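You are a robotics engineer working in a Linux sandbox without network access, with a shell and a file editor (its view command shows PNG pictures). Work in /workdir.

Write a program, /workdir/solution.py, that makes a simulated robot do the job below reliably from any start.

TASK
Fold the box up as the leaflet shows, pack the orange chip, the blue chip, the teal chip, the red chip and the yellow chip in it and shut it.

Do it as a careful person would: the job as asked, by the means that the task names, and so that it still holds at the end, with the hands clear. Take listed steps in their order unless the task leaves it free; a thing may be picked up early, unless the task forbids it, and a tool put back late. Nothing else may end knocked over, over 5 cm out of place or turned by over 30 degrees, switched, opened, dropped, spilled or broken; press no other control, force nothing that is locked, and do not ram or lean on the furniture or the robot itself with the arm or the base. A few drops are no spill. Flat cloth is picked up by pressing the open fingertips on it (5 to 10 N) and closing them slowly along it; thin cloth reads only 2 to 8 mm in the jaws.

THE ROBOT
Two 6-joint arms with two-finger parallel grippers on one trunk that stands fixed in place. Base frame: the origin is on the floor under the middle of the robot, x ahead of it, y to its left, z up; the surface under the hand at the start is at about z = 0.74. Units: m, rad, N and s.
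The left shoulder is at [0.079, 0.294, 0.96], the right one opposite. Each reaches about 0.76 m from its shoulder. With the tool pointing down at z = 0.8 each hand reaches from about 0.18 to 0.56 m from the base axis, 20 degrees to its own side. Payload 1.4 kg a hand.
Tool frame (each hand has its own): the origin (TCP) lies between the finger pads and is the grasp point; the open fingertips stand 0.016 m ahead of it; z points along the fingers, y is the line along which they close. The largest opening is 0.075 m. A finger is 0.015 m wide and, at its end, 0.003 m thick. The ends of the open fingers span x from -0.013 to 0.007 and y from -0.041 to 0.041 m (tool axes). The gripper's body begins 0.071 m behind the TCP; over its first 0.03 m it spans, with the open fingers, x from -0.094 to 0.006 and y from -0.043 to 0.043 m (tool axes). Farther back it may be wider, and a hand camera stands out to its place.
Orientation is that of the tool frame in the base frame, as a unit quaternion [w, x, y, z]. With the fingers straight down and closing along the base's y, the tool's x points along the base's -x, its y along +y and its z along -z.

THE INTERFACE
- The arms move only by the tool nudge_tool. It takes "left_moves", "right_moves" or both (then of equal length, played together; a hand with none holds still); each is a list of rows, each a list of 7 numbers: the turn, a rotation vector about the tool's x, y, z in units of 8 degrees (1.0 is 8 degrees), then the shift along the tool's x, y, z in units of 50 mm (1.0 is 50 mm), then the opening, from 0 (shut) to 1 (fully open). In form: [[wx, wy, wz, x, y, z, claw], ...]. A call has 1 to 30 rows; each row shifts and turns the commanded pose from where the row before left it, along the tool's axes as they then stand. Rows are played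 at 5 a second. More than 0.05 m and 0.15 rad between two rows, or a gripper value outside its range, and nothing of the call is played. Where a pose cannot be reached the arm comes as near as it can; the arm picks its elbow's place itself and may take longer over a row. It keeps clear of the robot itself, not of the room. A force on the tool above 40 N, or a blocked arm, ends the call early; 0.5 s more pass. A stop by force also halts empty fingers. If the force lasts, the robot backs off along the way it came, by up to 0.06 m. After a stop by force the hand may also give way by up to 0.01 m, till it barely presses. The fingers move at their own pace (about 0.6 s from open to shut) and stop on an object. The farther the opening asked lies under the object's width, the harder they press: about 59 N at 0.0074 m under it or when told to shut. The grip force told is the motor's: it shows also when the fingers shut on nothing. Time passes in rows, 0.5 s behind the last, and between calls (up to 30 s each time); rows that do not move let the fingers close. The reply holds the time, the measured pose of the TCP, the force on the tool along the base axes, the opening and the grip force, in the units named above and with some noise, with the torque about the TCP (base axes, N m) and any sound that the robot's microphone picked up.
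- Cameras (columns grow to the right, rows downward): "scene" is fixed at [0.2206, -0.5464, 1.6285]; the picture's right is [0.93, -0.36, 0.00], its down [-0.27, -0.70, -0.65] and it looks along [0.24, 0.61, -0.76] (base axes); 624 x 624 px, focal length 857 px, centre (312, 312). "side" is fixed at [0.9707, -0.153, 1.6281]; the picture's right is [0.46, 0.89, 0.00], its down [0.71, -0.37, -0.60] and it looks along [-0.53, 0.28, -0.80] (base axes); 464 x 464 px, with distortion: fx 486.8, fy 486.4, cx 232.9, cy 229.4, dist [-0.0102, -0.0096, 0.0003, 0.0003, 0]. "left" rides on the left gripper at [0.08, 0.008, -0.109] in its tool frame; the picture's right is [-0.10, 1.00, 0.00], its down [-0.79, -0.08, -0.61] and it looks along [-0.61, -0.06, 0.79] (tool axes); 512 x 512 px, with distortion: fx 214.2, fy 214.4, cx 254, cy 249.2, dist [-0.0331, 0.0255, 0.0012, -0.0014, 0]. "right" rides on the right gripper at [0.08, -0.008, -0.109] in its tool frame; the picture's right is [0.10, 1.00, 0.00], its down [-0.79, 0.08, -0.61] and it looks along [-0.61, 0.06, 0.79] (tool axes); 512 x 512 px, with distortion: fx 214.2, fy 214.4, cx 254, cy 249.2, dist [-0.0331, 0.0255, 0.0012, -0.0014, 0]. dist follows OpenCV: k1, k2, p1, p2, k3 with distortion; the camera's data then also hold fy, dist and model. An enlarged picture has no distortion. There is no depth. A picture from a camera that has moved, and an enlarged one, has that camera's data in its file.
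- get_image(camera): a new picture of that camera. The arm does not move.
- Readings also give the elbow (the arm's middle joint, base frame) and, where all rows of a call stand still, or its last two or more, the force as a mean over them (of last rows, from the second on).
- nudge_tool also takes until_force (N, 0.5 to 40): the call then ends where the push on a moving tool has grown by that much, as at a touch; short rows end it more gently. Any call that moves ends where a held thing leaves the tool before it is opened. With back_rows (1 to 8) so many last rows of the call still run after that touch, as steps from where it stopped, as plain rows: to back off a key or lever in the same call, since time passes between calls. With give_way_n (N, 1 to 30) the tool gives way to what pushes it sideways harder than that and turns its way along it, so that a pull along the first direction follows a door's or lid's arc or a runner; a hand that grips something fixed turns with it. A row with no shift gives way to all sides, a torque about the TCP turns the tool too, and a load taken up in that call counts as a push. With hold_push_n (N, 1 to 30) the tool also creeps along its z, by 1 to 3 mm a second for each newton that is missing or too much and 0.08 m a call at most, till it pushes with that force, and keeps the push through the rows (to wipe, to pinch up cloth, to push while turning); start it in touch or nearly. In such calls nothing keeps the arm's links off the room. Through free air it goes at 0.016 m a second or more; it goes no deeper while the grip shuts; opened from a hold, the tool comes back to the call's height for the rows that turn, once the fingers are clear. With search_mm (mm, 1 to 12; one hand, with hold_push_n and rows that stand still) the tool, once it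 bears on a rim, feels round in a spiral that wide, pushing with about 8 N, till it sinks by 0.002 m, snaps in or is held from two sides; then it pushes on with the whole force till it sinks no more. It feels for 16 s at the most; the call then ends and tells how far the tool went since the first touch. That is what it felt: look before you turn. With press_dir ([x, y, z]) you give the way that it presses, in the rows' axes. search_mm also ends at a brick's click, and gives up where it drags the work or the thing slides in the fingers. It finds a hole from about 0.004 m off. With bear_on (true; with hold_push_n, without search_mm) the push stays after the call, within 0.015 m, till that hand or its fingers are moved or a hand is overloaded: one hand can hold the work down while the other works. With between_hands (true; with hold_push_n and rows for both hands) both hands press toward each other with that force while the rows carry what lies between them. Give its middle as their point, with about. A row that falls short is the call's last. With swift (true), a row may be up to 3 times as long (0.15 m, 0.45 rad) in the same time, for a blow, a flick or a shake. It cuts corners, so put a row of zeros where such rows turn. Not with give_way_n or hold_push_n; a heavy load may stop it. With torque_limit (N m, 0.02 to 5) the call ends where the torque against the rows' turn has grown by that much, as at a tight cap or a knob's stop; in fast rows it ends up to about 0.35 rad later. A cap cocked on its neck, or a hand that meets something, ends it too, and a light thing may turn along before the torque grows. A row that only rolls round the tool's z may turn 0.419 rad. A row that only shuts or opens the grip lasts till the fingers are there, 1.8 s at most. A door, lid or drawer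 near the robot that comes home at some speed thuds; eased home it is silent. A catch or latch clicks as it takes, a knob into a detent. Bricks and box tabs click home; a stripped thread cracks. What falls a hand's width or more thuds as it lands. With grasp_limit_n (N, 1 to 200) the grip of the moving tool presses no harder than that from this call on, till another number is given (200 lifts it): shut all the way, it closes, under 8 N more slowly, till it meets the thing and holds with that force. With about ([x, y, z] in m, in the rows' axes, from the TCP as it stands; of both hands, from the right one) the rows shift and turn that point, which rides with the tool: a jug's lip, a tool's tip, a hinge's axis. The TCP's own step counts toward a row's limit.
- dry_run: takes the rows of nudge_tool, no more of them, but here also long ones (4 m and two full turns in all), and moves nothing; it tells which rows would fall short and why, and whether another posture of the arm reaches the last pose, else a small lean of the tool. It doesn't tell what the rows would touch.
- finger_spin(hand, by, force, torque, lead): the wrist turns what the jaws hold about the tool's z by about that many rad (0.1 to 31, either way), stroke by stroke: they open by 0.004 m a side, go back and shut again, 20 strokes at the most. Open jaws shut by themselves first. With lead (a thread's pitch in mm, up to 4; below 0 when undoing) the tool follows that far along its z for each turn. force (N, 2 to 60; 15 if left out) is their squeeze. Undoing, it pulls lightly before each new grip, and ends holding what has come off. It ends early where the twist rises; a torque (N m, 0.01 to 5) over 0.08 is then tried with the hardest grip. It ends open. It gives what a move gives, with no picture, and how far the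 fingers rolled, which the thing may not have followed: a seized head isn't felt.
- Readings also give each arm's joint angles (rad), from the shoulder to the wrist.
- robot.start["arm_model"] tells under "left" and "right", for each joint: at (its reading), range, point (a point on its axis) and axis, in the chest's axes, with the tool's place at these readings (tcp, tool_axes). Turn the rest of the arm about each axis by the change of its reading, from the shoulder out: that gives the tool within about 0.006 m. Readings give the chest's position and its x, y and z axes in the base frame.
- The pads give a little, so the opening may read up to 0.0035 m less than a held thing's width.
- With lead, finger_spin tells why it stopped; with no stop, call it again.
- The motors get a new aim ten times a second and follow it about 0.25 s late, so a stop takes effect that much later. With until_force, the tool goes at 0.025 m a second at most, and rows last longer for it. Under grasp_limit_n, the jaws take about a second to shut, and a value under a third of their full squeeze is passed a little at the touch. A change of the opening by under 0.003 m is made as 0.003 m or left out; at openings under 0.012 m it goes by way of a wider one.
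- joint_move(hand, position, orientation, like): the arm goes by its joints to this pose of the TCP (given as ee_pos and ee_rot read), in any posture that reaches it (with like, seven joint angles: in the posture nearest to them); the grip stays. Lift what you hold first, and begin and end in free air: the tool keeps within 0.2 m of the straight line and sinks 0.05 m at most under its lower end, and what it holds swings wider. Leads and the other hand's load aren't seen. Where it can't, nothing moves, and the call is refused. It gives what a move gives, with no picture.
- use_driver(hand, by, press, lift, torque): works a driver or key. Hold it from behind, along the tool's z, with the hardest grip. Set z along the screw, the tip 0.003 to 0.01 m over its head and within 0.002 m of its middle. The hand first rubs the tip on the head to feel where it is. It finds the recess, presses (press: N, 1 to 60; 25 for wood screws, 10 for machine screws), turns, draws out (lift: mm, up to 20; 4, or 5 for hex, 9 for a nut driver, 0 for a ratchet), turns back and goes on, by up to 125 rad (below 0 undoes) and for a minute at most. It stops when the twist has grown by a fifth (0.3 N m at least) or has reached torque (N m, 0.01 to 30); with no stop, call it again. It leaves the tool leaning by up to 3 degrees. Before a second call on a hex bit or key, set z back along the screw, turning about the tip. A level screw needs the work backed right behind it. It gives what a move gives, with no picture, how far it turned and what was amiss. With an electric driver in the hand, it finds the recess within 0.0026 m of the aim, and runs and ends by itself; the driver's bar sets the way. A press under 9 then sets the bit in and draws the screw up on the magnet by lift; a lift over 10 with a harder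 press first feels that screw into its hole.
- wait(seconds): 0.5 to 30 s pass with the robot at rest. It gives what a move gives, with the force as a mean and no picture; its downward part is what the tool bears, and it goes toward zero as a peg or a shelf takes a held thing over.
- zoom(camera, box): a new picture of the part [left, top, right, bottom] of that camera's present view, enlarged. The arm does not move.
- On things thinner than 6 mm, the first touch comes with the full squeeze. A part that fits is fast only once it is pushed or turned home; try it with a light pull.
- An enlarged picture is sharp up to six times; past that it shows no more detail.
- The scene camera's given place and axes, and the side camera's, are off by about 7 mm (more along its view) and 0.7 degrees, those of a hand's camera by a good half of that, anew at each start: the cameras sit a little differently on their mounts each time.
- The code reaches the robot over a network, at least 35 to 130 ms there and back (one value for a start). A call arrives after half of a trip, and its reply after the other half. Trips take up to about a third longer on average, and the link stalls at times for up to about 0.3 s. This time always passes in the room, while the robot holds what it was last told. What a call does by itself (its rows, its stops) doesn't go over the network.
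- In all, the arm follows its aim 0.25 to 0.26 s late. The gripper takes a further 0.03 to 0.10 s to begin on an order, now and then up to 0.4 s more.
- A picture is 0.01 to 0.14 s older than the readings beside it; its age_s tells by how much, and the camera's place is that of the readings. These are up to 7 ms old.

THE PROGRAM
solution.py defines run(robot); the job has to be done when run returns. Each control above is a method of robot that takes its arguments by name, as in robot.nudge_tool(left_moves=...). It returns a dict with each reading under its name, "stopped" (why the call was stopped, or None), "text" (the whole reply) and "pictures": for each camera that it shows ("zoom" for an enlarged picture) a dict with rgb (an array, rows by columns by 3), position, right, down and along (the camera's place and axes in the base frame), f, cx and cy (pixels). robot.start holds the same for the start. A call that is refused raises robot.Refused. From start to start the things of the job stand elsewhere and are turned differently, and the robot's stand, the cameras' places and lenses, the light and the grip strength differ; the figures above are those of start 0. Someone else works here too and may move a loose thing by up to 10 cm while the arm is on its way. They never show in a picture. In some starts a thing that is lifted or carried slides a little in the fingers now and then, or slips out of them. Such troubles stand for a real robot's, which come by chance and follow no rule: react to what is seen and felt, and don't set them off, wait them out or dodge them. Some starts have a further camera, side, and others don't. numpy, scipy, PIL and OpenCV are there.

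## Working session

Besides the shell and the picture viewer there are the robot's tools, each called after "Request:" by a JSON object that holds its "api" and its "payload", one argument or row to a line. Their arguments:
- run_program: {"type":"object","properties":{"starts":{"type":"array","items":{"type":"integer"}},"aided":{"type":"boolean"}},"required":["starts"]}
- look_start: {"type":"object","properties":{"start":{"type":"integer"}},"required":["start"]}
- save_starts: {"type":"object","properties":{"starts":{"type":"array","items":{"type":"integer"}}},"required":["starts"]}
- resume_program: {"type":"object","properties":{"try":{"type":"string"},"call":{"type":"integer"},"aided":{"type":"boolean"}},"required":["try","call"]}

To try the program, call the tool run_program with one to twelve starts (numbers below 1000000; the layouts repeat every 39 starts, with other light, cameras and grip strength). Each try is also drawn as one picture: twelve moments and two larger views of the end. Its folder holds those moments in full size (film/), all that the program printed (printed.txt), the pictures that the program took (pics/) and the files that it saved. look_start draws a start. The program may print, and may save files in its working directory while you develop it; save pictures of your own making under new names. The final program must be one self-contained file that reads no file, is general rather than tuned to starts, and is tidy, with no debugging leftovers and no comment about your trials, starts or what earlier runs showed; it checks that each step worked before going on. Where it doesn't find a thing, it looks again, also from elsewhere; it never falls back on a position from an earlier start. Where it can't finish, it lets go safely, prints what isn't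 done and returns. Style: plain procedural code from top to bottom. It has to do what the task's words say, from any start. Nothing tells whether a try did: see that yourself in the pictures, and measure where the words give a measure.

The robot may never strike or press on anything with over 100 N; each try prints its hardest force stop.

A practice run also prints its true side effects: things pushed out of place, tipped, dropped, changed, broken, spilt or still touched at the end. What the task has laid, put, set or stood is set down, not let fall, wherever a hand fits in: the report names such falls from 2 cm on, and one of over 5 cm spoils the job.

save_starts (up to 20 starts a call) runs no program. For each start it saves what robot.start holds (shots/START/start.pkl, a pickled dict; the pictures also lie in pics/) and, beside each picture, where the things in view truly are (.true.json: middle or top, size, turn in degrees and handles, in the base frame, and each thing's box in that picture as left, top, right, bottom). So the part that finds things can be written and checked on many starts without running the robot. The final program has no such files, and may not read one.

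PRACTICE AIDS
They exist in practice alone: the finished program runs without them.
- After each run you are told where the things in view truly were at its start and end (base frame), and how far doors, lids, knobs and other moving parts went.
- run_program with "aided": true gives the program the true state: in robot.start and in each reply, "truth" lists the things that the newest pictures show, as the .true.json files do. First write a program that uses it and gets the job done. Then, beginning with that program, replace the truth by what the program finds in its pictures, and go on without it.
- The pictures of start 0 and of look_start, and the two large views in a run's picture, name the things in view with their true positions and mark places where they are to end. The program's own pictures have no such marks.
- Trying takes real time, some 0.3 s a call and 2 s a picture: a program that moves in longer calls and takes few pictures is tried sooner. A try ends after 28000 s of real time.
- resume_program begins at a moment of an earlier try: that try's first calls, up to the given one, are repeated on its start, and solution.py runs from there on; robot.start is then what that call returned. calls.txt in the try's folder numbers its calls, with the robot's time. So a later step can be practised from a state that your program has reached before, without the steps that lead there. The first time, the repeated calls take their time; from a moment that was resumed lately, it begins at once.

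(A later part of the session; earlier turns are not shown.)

```bash
cd /workdir/src; cat c_cam.py c_see.py
```

```text
# ---------------------------------------------------------------- cameras

def camera_pose(pic):
    u, _, vt = np.linalg.svd(np.array([pic["right"], pic["down"], pic["along"]], float).T)
    return frame(u @ vt, pic["position"])


def project(pic, points):
    """Column and row of points that are given in the camera's own axes."""
    x, y = (points[..., k] / np.maximum(points[..., 2], 1e-3) for k in (0, 1))
    if "dist" in pic:
        k1, k2, p1, p2, k3 = pic["dist"]
        x, y = np.clip(x, -2, 2), np.clip(y, -2, 2)
        r2 = x * x + y * y
        g = 1 + r2 * (k1 + r2 * (k2 + r2 * k3))
        x, y = x * g + 2 * p1 * x * y + p2 * (r2 + 2 * x * x), y * g + p1 * (r2 + 2 * y * y) + 2 * p2 * x * y
    return np.stack([pic["cx"] - 0.5 + pic["f"] * x, pic["cy"] - 0.5 + pic.get("fy", pic["f"]) * y], -1)


def wake(robot):
    NOW.update(robot=robot, reply=robot.start, clicks=0)
    for hand in SHOULDER:
        mount = inverse(read_pose(hand)) @ camera_pose(robot.start["pictures"][hand])
        ARMS[hand] = dict(aim=read_pose(hand), gap=OPEN, trim=np.zeros(6), bias=np.zeros(6), offsets=np.zeros(6),
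                          shift=np.eye(4), level=0.0, unsure=False, mount=mount, told_mount=mount)


def hand_camera(hand, q):
    """Where the hand's camera really is, for joint angles that include the sag."""
    arm = ARMS[hand]
    return arm["shift"] @ fk(hand, q + arm["offsets"])[0] @ arm["mount"]


def view_pose(hand, target, distance, heading, pitch, lean=0.0):
    """The tool pose from which the hand's camera sees target well above the fingertips."""
    R, mount = tool_axes(heading, pitch, lean), ARMS[hand]["mount"]
    return frame(R, target - R @ (mount[:3, 3] + distance * mount[:3, :3] @ unit((0, -0.42, 1))))


def take_view(hand, points):
    """An enlarged picture of these points by the hand's camera, with the camera's calibrated pose."""
    arm, whole = ARMS[hand], NOW["robot"].start["pictures"][hand]
    size = len(whole["rgb"])
    uv = np.clip(project(whole, apply(inverse(true_pose(hand) @ arm["mount"]), points)), 0, (size, 0.62 * size))
    half = int(np.clip(np.ptp(uv, axis=0).max() / 2, 45, size / 2))
    u, v = (int(k) for k in np.clip((uv.min(0) + uv.max(0)) / 2, half, size - half))
    pic = NOW["robot"].zoom(camera=hand, box=[u - half, v - half, u + half, v + half])["pictures"]["zoom"]
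    q = ik(hand, camera_pose(pic) @ inverse(arm["told_mount"]))
    q = q + sag(*fk(hand, q))
    return dict(pic, hand=hand, joints=q, pose=hand_camera(hand, q), mount=arm["mount"])


def view_from_above(hand, target, reach, turned=0, height=0.11):
    """Put the hand's camera over target and enlarge what lies within reach of it; turned is from the radial."""
    rise(hand)
    for share in (1, 0.7, 0.4, 0):
        for extra in (0, 10, -10, 20, -20, 30):
            out, swing = D(np.clip((radius(hand, target) - 0.38) * 110, -17, 28) + extra), turned * share
            poses = [view_pose(hand, target, d, radial(hand, target) + swing, D(12) + out * math.cos(swing), -out * math.sin(swing))
                     for d in np.arange(0.05 + 1.6 * reach, 0.7, 0.02)]
            T = next((T for T in poses if T[2, 3] > TABLE + TIP + height), poses[-1])
            if margin(hand, T) > 0.1 and T[0, 3] > 0.24 and T[1, 3] * np.sign(SHOULDER[hand][1]) > -0.12 and can_go(hand, [T]):
                move(hand, [T] * 3, OPEN)
                return take_view(hand, target + [(1.15 * reach * math.cos(a), 1.15 * reach * math.sin(a), 0) for a in np.arange(8) * math.pi / 4])
    raise Blocked(f"the {hand} camera finds no place to look from")


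def survey_poses(hand, count):
    """Tool poses of all sorts from which the hand's camera sees the flat blank, in an order that keeps the ways short."""
    rng, poses = np.random.default_rng(len(hand) + count), []
    for k in range(4000):
        target = apply(BOX["pose"], (rng.uniform(-0.06, 0.06), rng.uniform(-0.06, 0.16), 0))
        wide = k / 4000
        T = view_pose(hand, target, rng.uniform(0.24, 0.34 + 0.6 * wide), radial(hand, target) + rng.uniform(-1.5, 1.5),
                      rng.uniform(-0.35, 0.7), rng.uniform(-0.65, 0.65))
        if 0.09 < T[2, 3] - TABLE < 0.26 and 0.29 < T[0, 3] < 0.5 and abs(T[1, 3] - SHOULDER[hand][1]) < 0.45 and margin(hand, T) > 0.2:
            poses.append(T)
        if len(poses) == count:
            break
    return sorted(poses, key=lambda T: ik(hand, T)[5])


def fit_arms(sightings):
    """Fit both arms' joint offsets, camera mounts and stands, and the blank's place, to the cameras' sightings of the blank."""
    start = BOX["pose"]
    spread = np.r_[np.tile(np.r_[np.radians([0.7, 0.5, 0.5, 2, 2, 2, 0.3, 0.3, 0.3]), [0.003] * 3, 0.005, 0.005], 2), NOW.get("blank", (0.1, 0.1, 0.3))]

    def errors(x):
        x = x * spread
        for hand, own in zip(SHOULDER, (x[:14], x[14:28])):
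            ARMS[hand].update(offsets=own[:6], mount=ARMS[hand]["told_mount"] @ twist(own[6:12]), shift=frame(p=(*own[12:], 0)))
        BOX["pose"] = start @ flat_pose(*x[28:], z=0)
        return np.array([weight @ twist_of(inverse(BOX["pose"] @ seen) @ hand_camera(hand, q)) for hand, q, seen, weight in sightings])

    def robust(x):
        e = errors(x)
        size = np.sum(e * e, 1, keepdims=True) / 12 + 1e-9
        return np.r_[(e * np.sqrt(np.log1p(size) / size)).ravel(), x]

    x = least_squares(lambda x: np.r_[errors(x).ravel() * 0.3, x], np.zeros(31), max_nfev=6).x
    return np.linalg.norm(errors(least_squares(robust, x, max_nfev=12).x), axis=1)


def sight_blank(hand, count, sightings):
    for T in survey_poses(hand, count):
        if can_go(hand, [T]):
            move(hand, [T] * 3, OPEN)
            view = take_view(hand, apply(BOX["pose"], OUTLINE * 1.15))
            found = camera_on_blank(view)
            if found:
                seen, information = found
                noise = np.linalg.inv(information) + np.diag(np.repeat([D(0.12), 0.0006], 3) ** 2)
                sightings.append((hand, view["joints"], seen, np.linalg.cholesky(np.linalg.inv(noise)).T))
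                if sum(s[0] == hand for s in sightings) in (1, 2, 4):
                    fit_arms(sightings)
    park(hand)


def calibrate():
    """Find the blank, and learn from views of it where the hands and their cameras really are."""
    for _ in range(3):
        park("right")
        find_blank()
        park("left")
        sightings = []
        for hand, count in (("left", 10), ("right", 14), ("left", 6)):
            sight_blank(hand, count, sightings)
        errors = fit_arms(sightings)
        hands = np.array([s[0] for s in sightings])
        if all((errors[hands == hand] < 6).sum() >= max(6, 0.75 * (hands == hand).sum()) for hand in SHOULDER):
            return
    raise Stuck("the hands' cameras do not agree on the blank")


def look(*names, hand="left"):
    """Look at the box and bring its pose and these creases' angles up to date."""
    frames = panel_frames(BOX["pose"], BOX["angles"])
    target, along = apply(BOX["pose"], (0, 0.03, 0.01)), BOX["pose"][:3, 0]
    if names:
        target = target + 0.6 * (apply(frames[names[0]], PANELS[names[0]][1]) - target)
        along = along if "ear" in names[0] else frames[names[0]][:3, :3] @ PANELS[names[0]][2]
    turned = wrap(2 * (math.atan2(along[1], along[0]) - radial(hand, target))) / 2 if hand == "left" else 0
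    view = view_from_above(hand, target, 0.19, turned, 0.11 if BOX["angles"]["back wall"] < 10 and "back wall" not in names else 0.17)
    update_box(view, names)
# ---------------------------------------------------------------- seeing the box

SLOTS = [np.array([(s * 34.7, -64.2), (s * 71.6, -64.2), (s * 71.6, -59.8), (s * 34.7, -59.8)][::-s]) / 1000 for s in (1, -1)]
TURNS = 12
# Where creases that hang on one another tend to end up.
WRAPPED = {"front wall": 89, "wall top": 84, "inner wall": 96, "right front ear": 90, "left front ear": 90, "right side": 89, "left side": 89}
GUESSES = [WRAPPED, {**WRAPPED, "wall top": 70, "inner wall": 107}, {"front wall": 30, "wall top": 70, "inner wall": 5},
           {"front wall": 55, "wall top": 75, "inner wall": 45}, {"back wall": 35, "lid": 0}, {"back wall": 56, "lid": 54},
           {"back wall": 88, "lid": 93, "flap": 86}]


def make_plan():
    """The flat blank as a picture at two pixels a mm, in which each panel has its number and the rest is -1."""
    plan = np.full((1000, 1000), -1, np.int16)
    for k, outline in [*enumerate(panel[3] for panel in PANELS.values()), *((-1, slot) for slot in SLOTS)]:
        cv2.fillPoly(plan, [np.int32((outline * 2000 + (500, 400)) * 16)], k, shift=4)
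    return plan


def panel_at(points):
    return PLAN[tuple(np.clip(points[..., k] * 2000 + zero + 0.5, 0, 999).astype(int) for k, zero in ((1, 400), (0, 500)))]


def make_edges():
    """Points on both faces along all cut edges and creases: their panel, place, outward way, face and whether on a crease."""
    rows = []
    for k, (parent, _, _, outline) in enumerate(PANELS.values()):
        for ring in [outline] + SLOTS * (k == 0):
            for a, b in zip(ring, np.roll(ring, -1, 0)):
                out, count = unit((b[1] - a[1], a[0] - b[0])), int(np.linalg.norm(b - a) / 0.005 + 0.3)
                for p in a + np.outer((np.arange(count) + 0.5) / max(count, 1), b - a):
                    beyond = panel_at(p + 0.001 * out)
                    crease = beyond >= 0 and NAMES[beyond] == parent
                    if beyond < 0 or crease:
                        rows += [(k, *(p - crease * face * 0.0012 * out), face * CARD / 2, *out, 0, face, crease) for face in (1, -1)]
    rows = np.array(rows)
    return dict(panel=rows[:, 0].astype(int), point=rows[:, 1:4], out=rows[:, 4:7], face=rows[:, 7], crease=rows[:, 8] > 0)


PLAN = make_plan()
EDGES = make_edges()


def edge_points(pose, angles, eye=None):
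    """The box's edge points and their directions in the base frame, and which of them an eye at that place sees."""
    frames, k = np.array(list(panel_frames(pose, angles).values())), EDGES["panel"]
    R = frames[k, :3, :3]
    points = np.einsum("nij,nj->ni", R, EDGES["point"]) + frames[k, :3, 3]
    along = np.einsum("nij,nj->ni", R, np.cross(UP, EDGES["out"]))
    if eye is None:
        return points, along
    eyes = np.einsum("pji,pj->pi", frames[:, :3, :3], eye - frames[:, :3, 3])
    ray = eyes[k] - EDGES["point"]
    seen = (ray[:, 2] * EDGES["face"] > 0) | (np.sum(ray * EDGES["out"], 1) > 0)
    seen &= ~EDGES["crease"] | (np.array([0] + [angles[name] for name in NAMES[1:]])[k] > 45)
    seen &= points[:, 2] > TABLE - 0.003
    local = (points[seen] - frames[:, None, :3, 3]) @ frames[:, :3, :3]
    t = local[..., 2] / (local[..., 2] - eyes[:, None, 2] + 1e-9)
    number = np.arange(len(NAMES))[:, None]
    crossed = panel_at(local[..., :2] + t[..., None] * (eyes[:, None, :2] - local[..., :2])) == number
    seen[seen] = ~(crossed & (t > 0) & (t < 1) & (number != k[seen])).any(0)
    return points, along, seen


def prepare(view):
    """Add to a view its gradients, and maps of how near each pixel lies to an edge of each direction, at three widths."""
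    g = np.log(cv2.GaussianBlur(view["rgb"].astype(np.float32), (0, 0), 0.8) + 10)
    warm = g[..., 0] - g[..., 2]
    planes = np.dstack([g.mean(2), 0.8 * cv2.GaussianBlur(warm, (0, 0), 0.8)])
    gx, gy = (cv2.Sobel(planes, cv2.CV_32F, *order, scale=1 / 8) for order in ((1, 0), (0, 1)))
    xx, xy, yy = (gx * gx).sum(2), (gx * gy).sum(2), (gy * gy).sum(2)
    strength, way = np.sqrt(np.hypot(xx - yy, 2 * xy)), np.arctan2(2 * xy, xx - yy) / 2
    v, u = np.indices(warm.shape, np.float32)
    ridge = np.all([strength >= cv2.remap(strength, u + s * np.cos(way), v + s * np.sin(way), cv2.INTER_LINEAR) for s in (1, -1)], 0)
    # The gripper is grey and shows below its fingertips.
    tips = project(view, apply(inverse(view["mount"]), [(0.006, s * OPEN / 2, TIP + 0.002) for s in (1, -1)]))
    free = cv2.erode(np.uint8((v < tips[:, 1].min()) | (warm > 0.33)), np.ones((7, 7)), borderValue=0) > 0
    faint = max(0.011, 1.9 * np.median(strength[free]))
    maps = np.zeros((3, TURNS, *warm.shape), np.float32)
    for k in range(TURNS):
        aligned = ridge & free & (np.cos(2 * (way - k * math.pi / TURNS)) > math.cos(D(34)))
        for least in (faint, 2.5 * faint):
            distance = cv2.distanceTransform(np.uint8(~(aligned & (strength > least))), cv2.DIST_L2, 5)
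            for level, width in enumerate((5, 2.2, 1)):
                near = np.exp(-0.5 * np.minimum(distance / width, 5) ** 2)
                maps[level, k] += (near - 0.7 * cv2.blur(near, (31, 31)) - 0.15) * free / 2
    view.update(gradients=np.dstack([gx, gy]), free=free, faint=faint, maps=maps)
    return view


def pixels(view, points, along):
    """Where points show in a view, and the direction across their edges there."""
    c = apply(inverse(view["pose"]), points)
    uv = project(view, c)
    t = project(view, c + 0.001 * along @ view["pose"][:3, :3]) - uv
    return uv, np.arctan2(t[..., 0], -t[..., 1])


def read_map(view, level, uv, across):
    rows, columns = view["free"].shape
    u, v = np.clip(uv[..., 0] + 0.5, 0, columns - 1).astype(int), np.clip(uv[..., 1] + 0.5, 0, rows - 1).astype(int)
    return view["maps"][level][np.round(across * TURNS / math.pi).astype(int) % TURNS, v, u]


def agreement(view, pose, angles, level):
    """How much of the box's edges, posed and folded like this, lies on edges of the picture."""
    points, along, seen = edge_points(pose, angles, view["pose"][:3, 3])
    weight = np.where(EDGES["crease"], 0.3, 1) / np.repeat(np.maximum(seen[::2] * 1 + seen[1::2], 1), 2)
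    return read_map(view, level, *pixels(view, points[seen], along[seen])) @ weight[seen]


def search(view, points, along, pose, reach, spin, level=0, count=4):
    """The best few places for a rigid set of edge points, within reach and spin (degrees) of pose."""
    step = (0.006, 0.0025, 0.001)[level] * np.linalg.norm(pose[:3, 3] - view["pose"][:3, 3]) * 900 / view["f"]
    middle, size = points.mean(0), np.linalg.norm(points - points.mean(0), axis=1).mean()
    shifts = np.arange(-math.ceil(reach / step), math.ceil(reach / step) + 1) * step
    grid = np.array([(x, y, 0) for x in shifts for y in shifts])
    spins = np.linspace(-D(spin), D(spin), 2 * math.ceil(D(spin) * size / step) + 1)
    moves, scores = [hinge(middle, UP, a) for a in spins], []
    for T in moves:
        turned = apply(T, points)
        uv = project(view, np.float32(apply(inverse(view["pose"]), turned)) + np.float32(grid @ view["pose"][:3, :3])[:, None])
        if reach > 0.05:
            across = pixels(view, turned + grid[:, None], along @ T[:3, :3].T)[1]
        else:
            across = pixels(view, turned, along @ T[:3, :3].T)[1]
        scores.append(read_map(view, level, uv, across).sum(1))
    scores = np.reshape(scores, (len(spins), len(shifts), len(shifts)))
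    peaks = np.flatnonzero(scores == maximum_filter(scores, 5))
    return [shifted(moves[k // len(grid)], grid[k % len(grid)]) @ pose for k in peaks[np.argsort(-scores.flat[peaks])[:count]]]


def place_box(view, pose, angles, reach, spin, skip=()):
    """The box's best pose near this one, leaving out the panels that hang on the creases in skip."""
    known = np.array([not hangs_on(name, skip) for name in NAMES])[EDGES["panel"]]

    def best(pose, reach, spin, level, count):
        points, along, seen = edge_points(pose, angles, view["pose"][:3, 3])
        use = np.flatnonzero(seen & known)[::(5, 2, 1)[level]]
        return search(view, points[use], along[use], pose, reach, spin, level, count)

    poses = [best(pose, 0.007, 2.5, 1, 1)[0] for pose in best(pose, reach, spin, 0, 4)]
    return best(max(poses, key=lambda pose: agreement(view, pose, angles, 1)), 0.002, 0.8, 2, 1)[0]


def hangs_on(name, creases):
    return name is not None and (name in creases or hangs_on(PANELS[name][0], creases))


def scan(view, pose, angles, name, choices, level):
    """The angles with this crease at the best of its choices; a change has to earn a little."""
    def worth(a):
        return agreement(view, pose, {**angles, name: a}, level) - 0.03 * min(abs(a - angles[name]), 25)

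    return {**angles, name: max(choices, key=worth)}


def refine(view, pose, angles, loose, camera=(D(0.1), 0.0006), widths=(3, 2, 1.5, 1.5)):
    """Fit the camera, the box's pose and the loose creases (name: spread in degrees) to the nearest edges of the picture.

    Gives the camera's and the box's pose, the angles, which edge points are seen and which fit, and the fit's information.
    """
    spread = np.r_[np.repeat(camera, 3), [0.02, 0.02, 0.2] if camera[1] < 0.002 else [1e-6] * 3, list(loose.values())]

    def state(x):
        x = x * spread
        return (dict(view, pose=view["pose"] @ twist(x[:6])), pose @ flat_pose(*x[6:9], z=0),
                {**angles, **{name: angles[name] + d for name, d in zip(loose, x[9:])}})

    def where(x):
        moved, *box = state(x)
        return pixels(moved, *(part[seen] for part in edge_points(*box)))

    x = np.zeros(len(spread))
    for width in widths:
        moved, *box = state(x)
        points, along, seen = edge_points(*box, moved["pose"][:3, 3])
        uv = np.clip(pixels(moved, points, along)[0] + 0.5, 0, np.array(view["free"].shape[::-1]) - 1).astype(int)
        seen &= view["free"][uv[:, 1], uv[:, 0]]
        if seen.sum() < 30:
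            return None
        uv, across = where(x)
        n = np.c_[np.cos(across), np.sin(across)]
        steps = np.linspace(-width - 1, width + 1, 25)
        line = np.float32(uv[:, None] + steps[:, None] * n[:, None])
        g = cv2.remap(view["gradients"], line[..., 0], line[..., 1], cv2.INTER_LINEAR)
        r = np.linalg.norm(g[..., :2] * n[:, None, :1] + g[..., 2:] * n[:, None, 1:], axis=2)
        peak = (r[:, 1:-1] >= r[:, :-2]) & (r[:, 1:-1] > r[:, 2:]) & (r[:, 1:-1] > view["faint"])
        worth = peak * np.minimum(r[:, 1:-1] / view["faint"], 3) * np.exp(-0.5 * (steps[1:-1] / width * 1.5) ** 2)
        offset, found = steps[1:-1][worth.argmax(1)], worth.max(1) > 0
        J = np.array([np.sum((where(x + 1e-3 * d)[0] - uv) * n, 1) * 1e3 for d in np.eye(len(x))]).T
        dx = np.zeros(len(x))
        for scale in (width, width / 2, width / 2.5):
            weight = found / (1 + ((offset - J @ dx) / scale) ** 2) ** 2 / (2.5 * scale) ** 2
            information = J.T @ (J * weight[:, None]) + np.eye(len(x))
            dx = np.linalg.solve(information, J.T @ (weight * offset) - x)
        x = x + dx
    fits = seen.copy()
    fits[seen] = found & (abs(offset - J @ dx) < 1)
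    moved, pose, angles = state(x)
    return dict(camera=moved["pose"], pose=pose, angles=angles, seen=seen, fits=fits, information=information / np.outer(spread, spread))


def fit_box(view, pose, angles, names, reach=0.03, spin=12):
    """Fit the box to a view, starting from this pose and these angles; the creases in names may have gone anywhere."""
    pose = place_box(view, pose, angles, reach, spin, names)
    bent = [name for name in NAMES[1:] if abs(angles[name]) > 3 and name not in names]
    for name in bent:
        angles = scan(view, pose, angles, name, angles[name] + np.arange(-12, 13, 2), 2)
    guesses = [angles]
    if len(names) > 1:
        guesses += [{**angles, **guess} for guess in GUESSES if names[0] in guess]
        for name in names:
            guesses = [scan(view, pose, guess, name, guess[name] + np.arange(-24, 25, 3), 1) for guess in guesses]
    elif names:
        choices = [{**angles, names[0]: a} for a in np.arange(-2, 112, 2)]
        worth = np.array([agreement(view, pose, guess, 1) + agreement(view, pose, guess, 2) for guess in choices])
        peaks = np.flatnonzero(worth == maximum_filter(worth, 5))
        guesses = [choices[k] for k in peaks[np.argsort(-worth[peaks])[:3]]]
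    fits = [refine(view, pose, guess, {**dict.fromkeys(bent, 3), **dict.fromkeys(names, 6)}) for guess in guesses]
    for fit in filter(None, fits):
        fit["worth"] = sum(agreement(dict(view, pose=fit["camera"]), fit["pose"], fit["angles"], level) for level in (1, 2))
    return max(filter(None, fits), key=lambda fit: fit["worth"], default=None)
```

```bash
cd /workdir/src; cat d_fold.py
```

```text
# ---------------------------------------------------------------- moving the box

def land(hand, T, gap, load, wide=np.zeros(3)):
    """Come down on T, from the side by wide, and build up the load; the touch tells how far off the hand's height was."""
    hover(hand, shifted(T, wide), gap)
    if wide.any():
        move(hand, lifted(shifted(T, wide), 0.012), step=0.02)
    settle(hand, lifted(T, 0.007))
    move(hand, [lifted(T, -0.001)] * 2 + [T] * 3, load=[None] * 2 + [(load[0] * k, load[1]) for k in (0.5, 1, 1)])
    for _ in range(2):
        error = (apply(T, load[1]) - apply(true_pose(hand), load[1]))[2] - 0.0008
        if abs(error) > 0.0005:
            ARMS[hand]["level"] = np.clip(ARMS[hand]["level"] + error, -0.007, 0.007)
            move(hand, [T] * 2, load=load)


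def slide(goal):
    """Drag the flat blank to goal under two fingertips."""
    way = (goal[:3, 3] - BOX["pose"][:3, 3]) * 1.1
    spots = apply(BOX["pose"], [(x, y, CARD / 2) for x in (-0.04, 0, 0.04) for y in (-0.02, 0.02, 0.17)])
    start = min(spots, key=lambda p: max(abs(radius("left", p + k * way) - 0.38) + 3 * max(0, 0.33 - (p + k * way)[0]) for k in (0, 1)))
    far = max(radius("left", start), radius("left", start + way))
    R = tool_axes(radial("left", start + way / 2), max(0, far - 0.41) * 4)
    path = [tip_at(start + t * way, R) for t in np.linspace(0, 1, 6)]
    press, drag = (12 * UP, (0.004, 0, TIP)), (12 * UP - 4.8 * unit(way), (0.004, 0, TIP))
    land("left", path[0], 0.06, press)
    move("left", path + path[-1:], load=drag, step=0.012, swing=0.06)
    move("left", [path[-1], lifted(path[-1], 0.05)])


def carry(goal):
    """Take the box by a raised side as far toward goal as one grip allows."""
    start = BOX["pose"]
    a, b, swing = apply(start, MIDDLE), apply(goal, MIDDLE), wrap(yaw_of(goal) - yaw_of(start))
    grips = [frame(turn([0, s * D(90 - BOX["angles"][side]), 0]), (s * 0.0965, 0, 0)) @ frame(tool_axes(heading), (0, 0, 0.034))
             for s, side in ((1, "right side"), (-1, "left side")) if BOX["angles"][side] > 55 for heading in (D(90), D(-90))]
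    if not grips:
        raise Stuck("no side stands up to carry the box by")
    for share in (1, 0.7, 0.5, 0.3):
        end = b if share == 1 else np.array([0.41, 0.35, b[2]])
        stops = [frame(turn(UP * (yaw_of(start) + swing * share * t)), a + (end - a) * t) @ frame(p=-MIDDLE)
                 for t in np.linspace(0, 1, max(3, int(abs(swing * share) / 0.2) + 1))]
        for pitch in (0, 15, -15, 30, -30):
            tilted = [grip @ frame(turn([0, D(pitch), 0])) for grip in grips]
            fit = [min(min(margin("left", lifted(stop @ grip, 0.05)), 0.4) - 0.08
                       - 3 * max(0, 0.25 - radius("left", (stop @ grip)[:3, 3])) for stop in stops) for grip in tilted]
            if max(fit) > 0:
                break
        if max(fit) > 0:
            break
    grip = tilted[int(np.argmax(fit))]
    hover("left", start @ grip, 0.04)
    settle("left", lifted(start @ grip, 0.04))
    move("left", start @ grip)
    move("left", [start @ grip] * 3, 0, grasp_limit_n=20)
    if read_gap("left") > 0.0007:
        move("left", [lifted(stop @ grip, 0.004) for stop in stops] + [stops[-1] @ grip] * 2, step=0.015, swing=0.08)
        BOX["pose"] = stops[-1]
    move("left", [BOX["pose"] @ grip] * 2, 0.04, grasp_limit_n=200)


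def bring(goal, near=0.015, square=7, how=carry):
    """Put the box at goal, unless it is near enough to it."""
    for _ in range(7):
        error = inverse(goal) @ BOX["pose"]
        if np.linalg.norm(error[:3, 3]) < near and (how is slide or abs(yaw_of(error)) < D(square)):
            return
        attempt(how, goal)
        look()
    raise Stuck("the box could not be moved into reach")


def attempt(step, *args, **options):
    """Run a step; if a move in it is stopped, free the hands so that the caller can look and try again."""
    try:
        return step(*args, **options)
    except Blocked:
        for hand in ("right", "left"):
            if true_pose(hand)[2, 3] < TABLE + 0.13:
                let_go(hand)
        return None


# ---------------------------------------------------------------- folding one crease with one hand

def facing(hand, crease):
    """+1 or -1: the way along the crease in which the hand's camera looks away from the shoulder."""
    return 1 if math.sin(radial(hand, crease[:3, 3]) - yaw_of(crease)) > 0 else -1


def astride(crease, side, inset, roll, gap, dz=0.0):
    """Jaws across the crease: one fingertip on the card, inset inside it, and the hand rolled inward about that tip."""
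    R = turn([0, -roll, 0]) @ tool_axes(side * math.pi / 2)
    middle = np.array([gap / 2 * math.cos(roll) - inset, 0, CARD / 2 + dz + gap / 2 * math.sin(roll)])
    return crease @ frame(R, middle - R[:, 2] * TIP)


def inner_load(side, gap, force, share=1.0):
    return force * UP, (0.004, side * gap * (share - 0.5), TIP)


def unhand(crease, side, inset, roll, force):
    """Open the jaws about the inner fingertip, so that the panel springs back slowly, and lift the hand."""
    gaps = np.linspace(read_gap("left"), OPEN, 5)[1:]
    move("left", [astride(crease, side, inset, roll, gap) for gap in gaps]
         + [astride(crease, side, inset, roll * k, OPEN, dz) for k, dz in ((0.5, 0.008), (0, 0.03), (0, 0.085))],
         [*gaps, OPEN, OPEN, OPEN],
         [inner_load(side, gap, force * k) for gap, k in zip(gaps, (0.8, 0.6, 0.4, 0.2))] + [None] * 3, grasp_limit_n=200)


def roll_up(name, length, goal, hold):
    """One pass at a crease: one fingertip holds the card down while the other lifts the panel's edge by a roll of the hand.

    Once the panel stands clear of the finger, the jaws shut and bend it to goal degrees. Tells whether they did.
    """
    crease, angle = crease_frame(name, BOX["pose"]), D(max(BOX["angles"][name], 0))
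    side, steep = facing("left", crease), angle > D(55)
    force = 14 if steep or angle > D(28) else np.interp(radius("left", crease[:3, 3]), (0.32, 0.39), (15, 21))
    span, height = max(length * math.cos(angle), 0) + CARD / 2 * math.sin(angle), length * math.sin(angle)
    flat, low = height < 0.002, height < 0.008
    inset = min(0.067 - span, 0.02 if flat else length + 0.006 if steep else 0.03)
    gap = min(inset + span + (0.007 if low else 0.014), OPEN)
    level = -CARD / gap
    both = inner_load(side, gap, force, 0.75 if low else 0.85)
    land("left", astride(crease, side, inset, level, gap), gap, both, crease[:3, 0] * (0 if flat else 0.01))
    # Near the shoulder the joints' friction swells the force reading, which leaves less room under its limit.
    force = max(force - max(np.linalg.norm(NOW["reply"]["left_contact_force"]) - 27, 0), 12)
    squeeze, both = force / 2 if height < 0.015 else 6, (force * UP, both[1])
    gaps = np.linspace(gap, inset + span - 0.004, 4)[[1, 2, 3, 3, 3]]
    move("left", [astride(crease, side, inset, level, max(g, inset + span)) for g in gaps], gaps, both, grasp_limit_n=min(squeeze, 7.9))
    inset = np.clip(read_gap("left") - span, inset - 0.006, inset)
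    depth = height - (span + inset) * math.sin(level)

    def width(roll):
        return inset * math.cos(roll) + math.sqrt(max(length ** 2 - (depth + inset * math.sin(roll)) ** 2, (0.6 * length) ** 2))

    def firm(roll):
        return force + 5 * math.sin(roll)

    top = D(28 if flat else 22 if steep else 35 if height < 0.018 else 40)
    if low and read_grip("left") < 4:
        move("left", [astride(crease, side, inset, level, width(level))] * 3, width(level) - 0.006, both)
        inset = read_gap("left") - span
    rolls = np.r_[level, np.linspace(level + D(2), top, int((top - level) / (0.06 if low else 0.1)) + 1)]
    move("left", [astride(crease, side, inset, r, width(r)) for r in rolls], [width(r) - 0.006 for r in rolls],
         [both] + [inner_load(side, width(r), firm(r)) for r in rolls[1:]], swing=0.145, grasp_limit_n=squeeze)
    gap = read_gap("left")
    free = depth + inset * math.sin(top) > 0.7 * length and read_grip("left") < 3.5 and gap > width(top) - 0.01
    if free:
        # Past upright the hand rolls on, so that the outer fingertip keeps a long lever on the panel.
        angles = np.radians(np.linspace(50, goal, 40))
        rolls = np.maximum(top, np.interp(angles, (D(90), D(130)), (0, D(38))))
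        widths = np.where(angles - rolls > math.pi / 2, (inset * np.sin(angles) + 0.0025) / np.sin(angles - rolls),
                          inset * np.cos(rolls) + length * np.cos(angles - rolls) + 0.0025)
        end = min(gap, widths[-1])
        gaps = np.r_[np.linspace(gap, end, max(int((gap - end) / 0.0032), 1) + 1)[1:], end]
        rolls = np.interp(gaps, widths[::-1], rolls[::-1])
        move("left", [astride(crease, side, inset, r, g) for r, g in zip(rolls, gaps)], gaps,
             [inner_load(side, g, firm(r)) for r, g in zip(rolls, gaps)], grasp_limit_n=12)
        top = rolls[-1]
        wait(hold)
    unhand(crease, side, inset, top, firm(top))
    return free


def curl(name, length, want, goal, station):
    """Bend a panel past its place, pass by pass, until it springs back to no less than want degrees."""
    for _ in range(14):
        if BOX["angles"][name] >= want:
            return
        bring(station, 0.03, 14, carry if max(BOX["angles"]["left side"], BOX["angles"]["right side"]) > 55 else slide)
        if BOX["angles"][name] < 55:
            attempt(roll_up, name, length, min(goal, 135), 3 if want > 80 else 15)
        elif attempt(roll_up, name, length, goal, 15):
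            goal = min(goal + 6, 160)
        look(name)
    if BOX["angles"][name] < want - 3:
        raise Stuck(f"the {name} does not stay folded")


def first_side():
    """The side that is easiest to fold with the blank turned as it lies, and where to drag the blank for it."""
    yaw, choices = yaw_of(BOX["pose"]), []
    for x in np.arange(0.33, 0.52, 0.015):
        for y in np.arange(0.2, 0.5, 0.02):
            pose = flat_pose(x, y, yaw)
            low, high = apply(pose, OUTLINE).min(0), apply(pose, OUTLINE).max(0)
            crowded = max(0, 0.17 - low[0]) + max(0, high[0] - 0.64) + 0.1 * on_board(apply(pose, OUTLINE * 1.1))
            for name in ("right side", "left side"):
                crease = crease_frame(name, pose)
                side = facing("left", crease)
                room = min(margin("left", astride(crease, side, 0.025, roll, OPEN, dz)) for roll, dz in ((0, 0.085), (D(50), 0)))
                choices.append((min(room, 0.35) - 10 * crowded - 10 * max(0, 0.34 - crease[0, 3])
                                - 3 * abs(radius("left", crease[:3, 3]) - 0.37) - 0.5 * np.linalg.norm((pose - BOX["pose"])[:3, 3]),
                                name, pose))
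    return max(choices, key=lambda choice: choice[0])[1:]


def sweep_ear(name, anchor, path, hold):
    """One fingertip holds the floor down while the other swings the ear in along path: (degrees, m from its crease)."""
    sx, sy = (int(k) for k in np.sign(PANELS[name][1][:2]))

    def spot(degrees, r):
        return apply(BOX["pose"], (sx * (0.0965 - r * math.sin(D(degrees))), sy * (0.0656 + r * math.cos(D(degrees))), 0))

    held = spot(anchor, 0.066 if sy < 0 else 0.06)

    def pose(degrees, r, roll=D(5)):
        v = spot(degrees, r) - held
        gap = np.linalg.norm(v) / math.cos(roll)
        return astride(frame(turn(UP * math.atan2(v[1], v[0])), held), sx * sy, 0, roll, gap) @ frame(p=(-0.007, 0, 0)), gap

    T, gap = pose(*path[0], D(1.5))
    land("left", T, gap, inner_load(sx * sy, gap, 11), T[:3, 1] * np.sign(T[:3, 1] @ (T[:3, 3] - held)) * 0.012 * (path[0][0] < 0))
    points = [(1 - t) * np.array(a) + t * np.array(b) for a, b in zip(path, path[1:]) for t in np.arange(0, 1, 0.2)] + [path[-1]] * 2
    poses, gaps = zip(*[pose(*point) for point in points])
    move("left", poses, gaps, [inner_load(sx * sy, gap, 11) for gap in gaps])
    wait(hold)
    move("left", poses[-2::-2], gaps[-2::-2], [inner_load(sx * sy, gap, 8) for gap in gaps[-2::-2]])
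    hover("left", poses[-2::-2][-1])


def fold_ear(name, station):
    for _ in range(6):
        angle = BOX["angles"][name]
        if angle > 72:
            return
        bring(station, 0.03, 14)
        if angle < 25:
            attempt(sweep_ear, name, 56, [(-33, 0.032), (15, 0.025), (80, 0.022)], 2)
        else:
            attempt(sweep_ear, name, 98, [(min(angle - 35, 20), 0.03), (90, 0.024), (140, 0.03)], 12)
        look(name)
    if BOX["angles"][name] < 65:
        raise Stuck(f"the {name} does not stay folded")


def square_up(name):
    """Push a side that leans out back upright."""
    crease = crease_frame(name, BOX["pose"])
    side, inset, roll = facing("left", crease), 0.035, D(4)
    land("left", astride(crease, side, inset, roll, 0.07), 0.07, inner_load(side, 0.07, 12))
    gaps = np.r_[np.linspace(0.07, inset, 8)[1:], inset, inset]
    move("left", [astride(crease, side, inset, roll, gap) for gap in gaps], gaps, [inner_load(side, gap, 12) for gap in gaps], grasp_limit_n=6)
    unhand(crease, side, inset, roll, 12)


# ---------------------------------------------------------------- the front wall

def wall_grip(hand, pitch, x, z, roll, gap):
    """Jaws across the front wall with the outer fingertip x outside its crease and z above it; roll in degrees."""
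    crease = crease_frame("front wall", BOX["pose"])
    R = turn([0, -D(roll), 0]) @ tool_axes(facing(hand, crease) * math.pi / 2, D(pitch))
    return crease @ tip_at(np.array([x - gap / 2 * math.cos(D(roll)), 0, z - gap / 2 * math.sin(D(roll))]), R, (0.005, 0, TIP))


def wrap_wall():
    """The left hand holds the floor down; the right raises the front wall and wraps the inner wall over the ears."""
    crease = crease_frame("front wall", BOX["pose"])
    side, pitch = facing("right", crease), far_pitch(apply(crease, (-0.03, 0, 0)), 30)

    def way(degrees):
        return np.array([math.cos(D(degrees)), math.sin(D(degrees))])

    def tips(outer, inner):
        v = np.subtract(outer, inner)
        return (*outer, math.degrees(math.atan2(v[1], v[0])), np.linalg.norm(v))

    # Each key is x, z, roll and gap as in wall_grip and the force on the outer tip; then its rows and its corrected parts.
    lift = [((0.058, 0.0025, -25, OPEN, 0, 0), 2, 0), ((0.0465, 0.002, -25, OPEN, 7, 0), 4, 0)]
    lift += [((*(0.0465 * way(a + 3)), -25, OPEN, *(7 * way(a) - 4 * way(a + 90))), 4, 0) for a in (25, 50)]
    over = [((0.06, 0.012, -25, OPEN, 0, 0), 4, 0), ((0.054, 0.005, -35, 0.066, 0, 0), 4, 0), ((0.038, 0.005, -38, 0.066, 0, 0), 4, 0)]
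    over += [((*(0.029 * way(a - 3)), roll, 0.066, *(-5 * way(a + 90))), 2, 2) for a, roll in ((30, -48), (60, -54))]
    over += [((0.007, 0.029, -57, 0.066, 4, -1), 2, 2), ((0.007, 0.029, -57, 0.048, 3, -1), 2, 3),
             ((*tips((0.008, 0.029), (-0.026, 0.046)), 1, 5), 2, 4), ((*tips((0.006, 0.023), (-0.024, 0.031)), 1, 4), 2, 3),
             ((*tips((0.004, 0.016), (-0.018, 0.018)), 0, 2), 2, 3)]
    land("left", tip_at(apply(BOX["pose"], (-0.01, 0.025, CARD / 2)), tool_axes(yaw_of(BOX["pose"]), D(10), D(-33)), (0.005, 0, TIP)),
         0, (15 * UP, (0.005, 0, TIP)))
    last = np.array([0.062, -CARD / 2, -25, OPEN, 0, 8])
    hover("right", wall_grip("right", pitch, *last[:4]), OPEN, 0.12)
    land("right", wall_grip("right", pitch, *last[:4]), OPEN, (8 * UP, (0.005, -side * OPEN / 2, TIP)))
    for k, (key, rows, corrected) in enumerate(lift + over):
        if k == len(lift):
            wait(3)
        for part in np.split(np.linspace(last, key, rows * max(corrected, 1) + 1)[1:], max(corrected, 1)):
            keys = [*part, part[-1]]
            move("right", [wall_grip("right", pitch, *p[:4]) for p in keys], [p[3] for p in [last, *part]],
                 [(crease[:3, :3] @ (p[4], 0, p[5]), (0.005, -side * p[3] / 2, TIP)) for p in keys])
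            last = part[-1]
            if corrected:
                correct("right", wall_grip("right", pitch, *last[:4]), 0.6)
    # The tabs drag on the floor; rocking the shutting jaws walks them up to their slots.
    move("right", [wall_grip("right", pitch, 0.004, 0.009, 3, 0.022)] * 3, 0.022)
    for k, roll in enumerate((3, -2, -7, -12, 2, -4, -10) * 2):
        if k > 3 and read_gap("right") < 0.0105:
            break
        move("right", [wall_grip("right", pitch, 0.003, 0.009, roll, read_gap("right"))] * 3, 0, grasp_limit_n=40)
    move("right", [wall_grip("right", pitch, 0.003, 0.009, 0, 0.012)] * 3, 0.03, grasp_limit_n=200)
    ARMS["right"]["trim"] = ARMS["right"]["bias"]
    rise("right", 0.1)
    park("right")
    move("left", true_pose("left"))


def seat_tabs(squeeze, push):
    """Pinch the double wall and push it down until both tabs click into their slots."""
    def grip(z):
        return wall_grip("left", 0, -0.003, z, 0, 0)

    hover("left", grip(0.025), 0.03)
    settle("left", grip(0.06))
    move("left", [grip(0.025)] * 2)
    move("left", [grip(0.025)] * 4, 0, grasp_limit_n=squeeze)
    for force in np.linspace(push - 18, push, 4):
        if NOW["clicks"] < 2:
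            move("left", [grip(0.022)] * 3, 0, (force * UP, (0.005, 0, TIP)))
    move("left", [grip(0.022)] * 4, 0.02, grasp_limit_n=200)


def fold_front(station):
    for tries in range(4):
        if BOX["angles"]["front wall"] > 78 and BOX["angles"]["wall top"] + BOX["angles"]["inner wall"] > 150:
            break
        if tries == 3:
            raise Stuck("the front wall does not stay wrapped")
        bring(station)
        park("left")
        look("front wall", hand="right")
        NOW["clicks"] = 0
        attempt(wrap_wall)
        park("right")
        look("front wall", "wall top", "inner wall")
    for squeeze, push in ((25, 28), (40, 32), (14, 32), (200, 34)):
        attempt(seat_tabs, squeeze, push)
        look("front wall", "wall top", "inner wall")
        if NOW["clicks"] >= 2:
            return
    raise Stuck("the tabs did not click into their slots")


def tip_back():
    """Rock the box back over its rear crease, so that the back wall and the lid stand off the table afterwards."""
    def rocked(degrees):
        return BOX["pose"] @ hinge(PANELS["back wall"][1], (-1, 0, 0), D(degrees))

    grip = max((frame(tool_axes(0, D(pitch)), (0, -0.066, 0.028)) for pitch in range(0, 45, 5)),
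               key=lambda grip: min(margin("left", rocked(a) @ grip) for a in (0, 40, 80)))
    hover("left", rocked(0) @ grip, 0.035, 0.09)
    settle("left", lifted(rocked(0) @ grip, 0.04))
    move("left", rocked(0) @ grip)
    move("left", [rocked(0) @ grip] * 3, 0, grasp_limit_n=200)
    move("left", [rocked(a) @ grip for a in np.linspace(0, 80, 15)])
    wait(15)
    move("left", [rocked(a) @ grip for a in np.linspace(80, 0, 14)] + [rocked(0) @ grip])
    move("left", [rocked(0) @ grip] * 2, 0.035)


def raise_back(station):
    for _ in range(3):
        bring(station)
        attempt(tip_back)
        look("back wall", "lid")
        if BOX["angles"]["back wall"] > 22:
            return
    raise Stuck("the back wall does not stay up")
```

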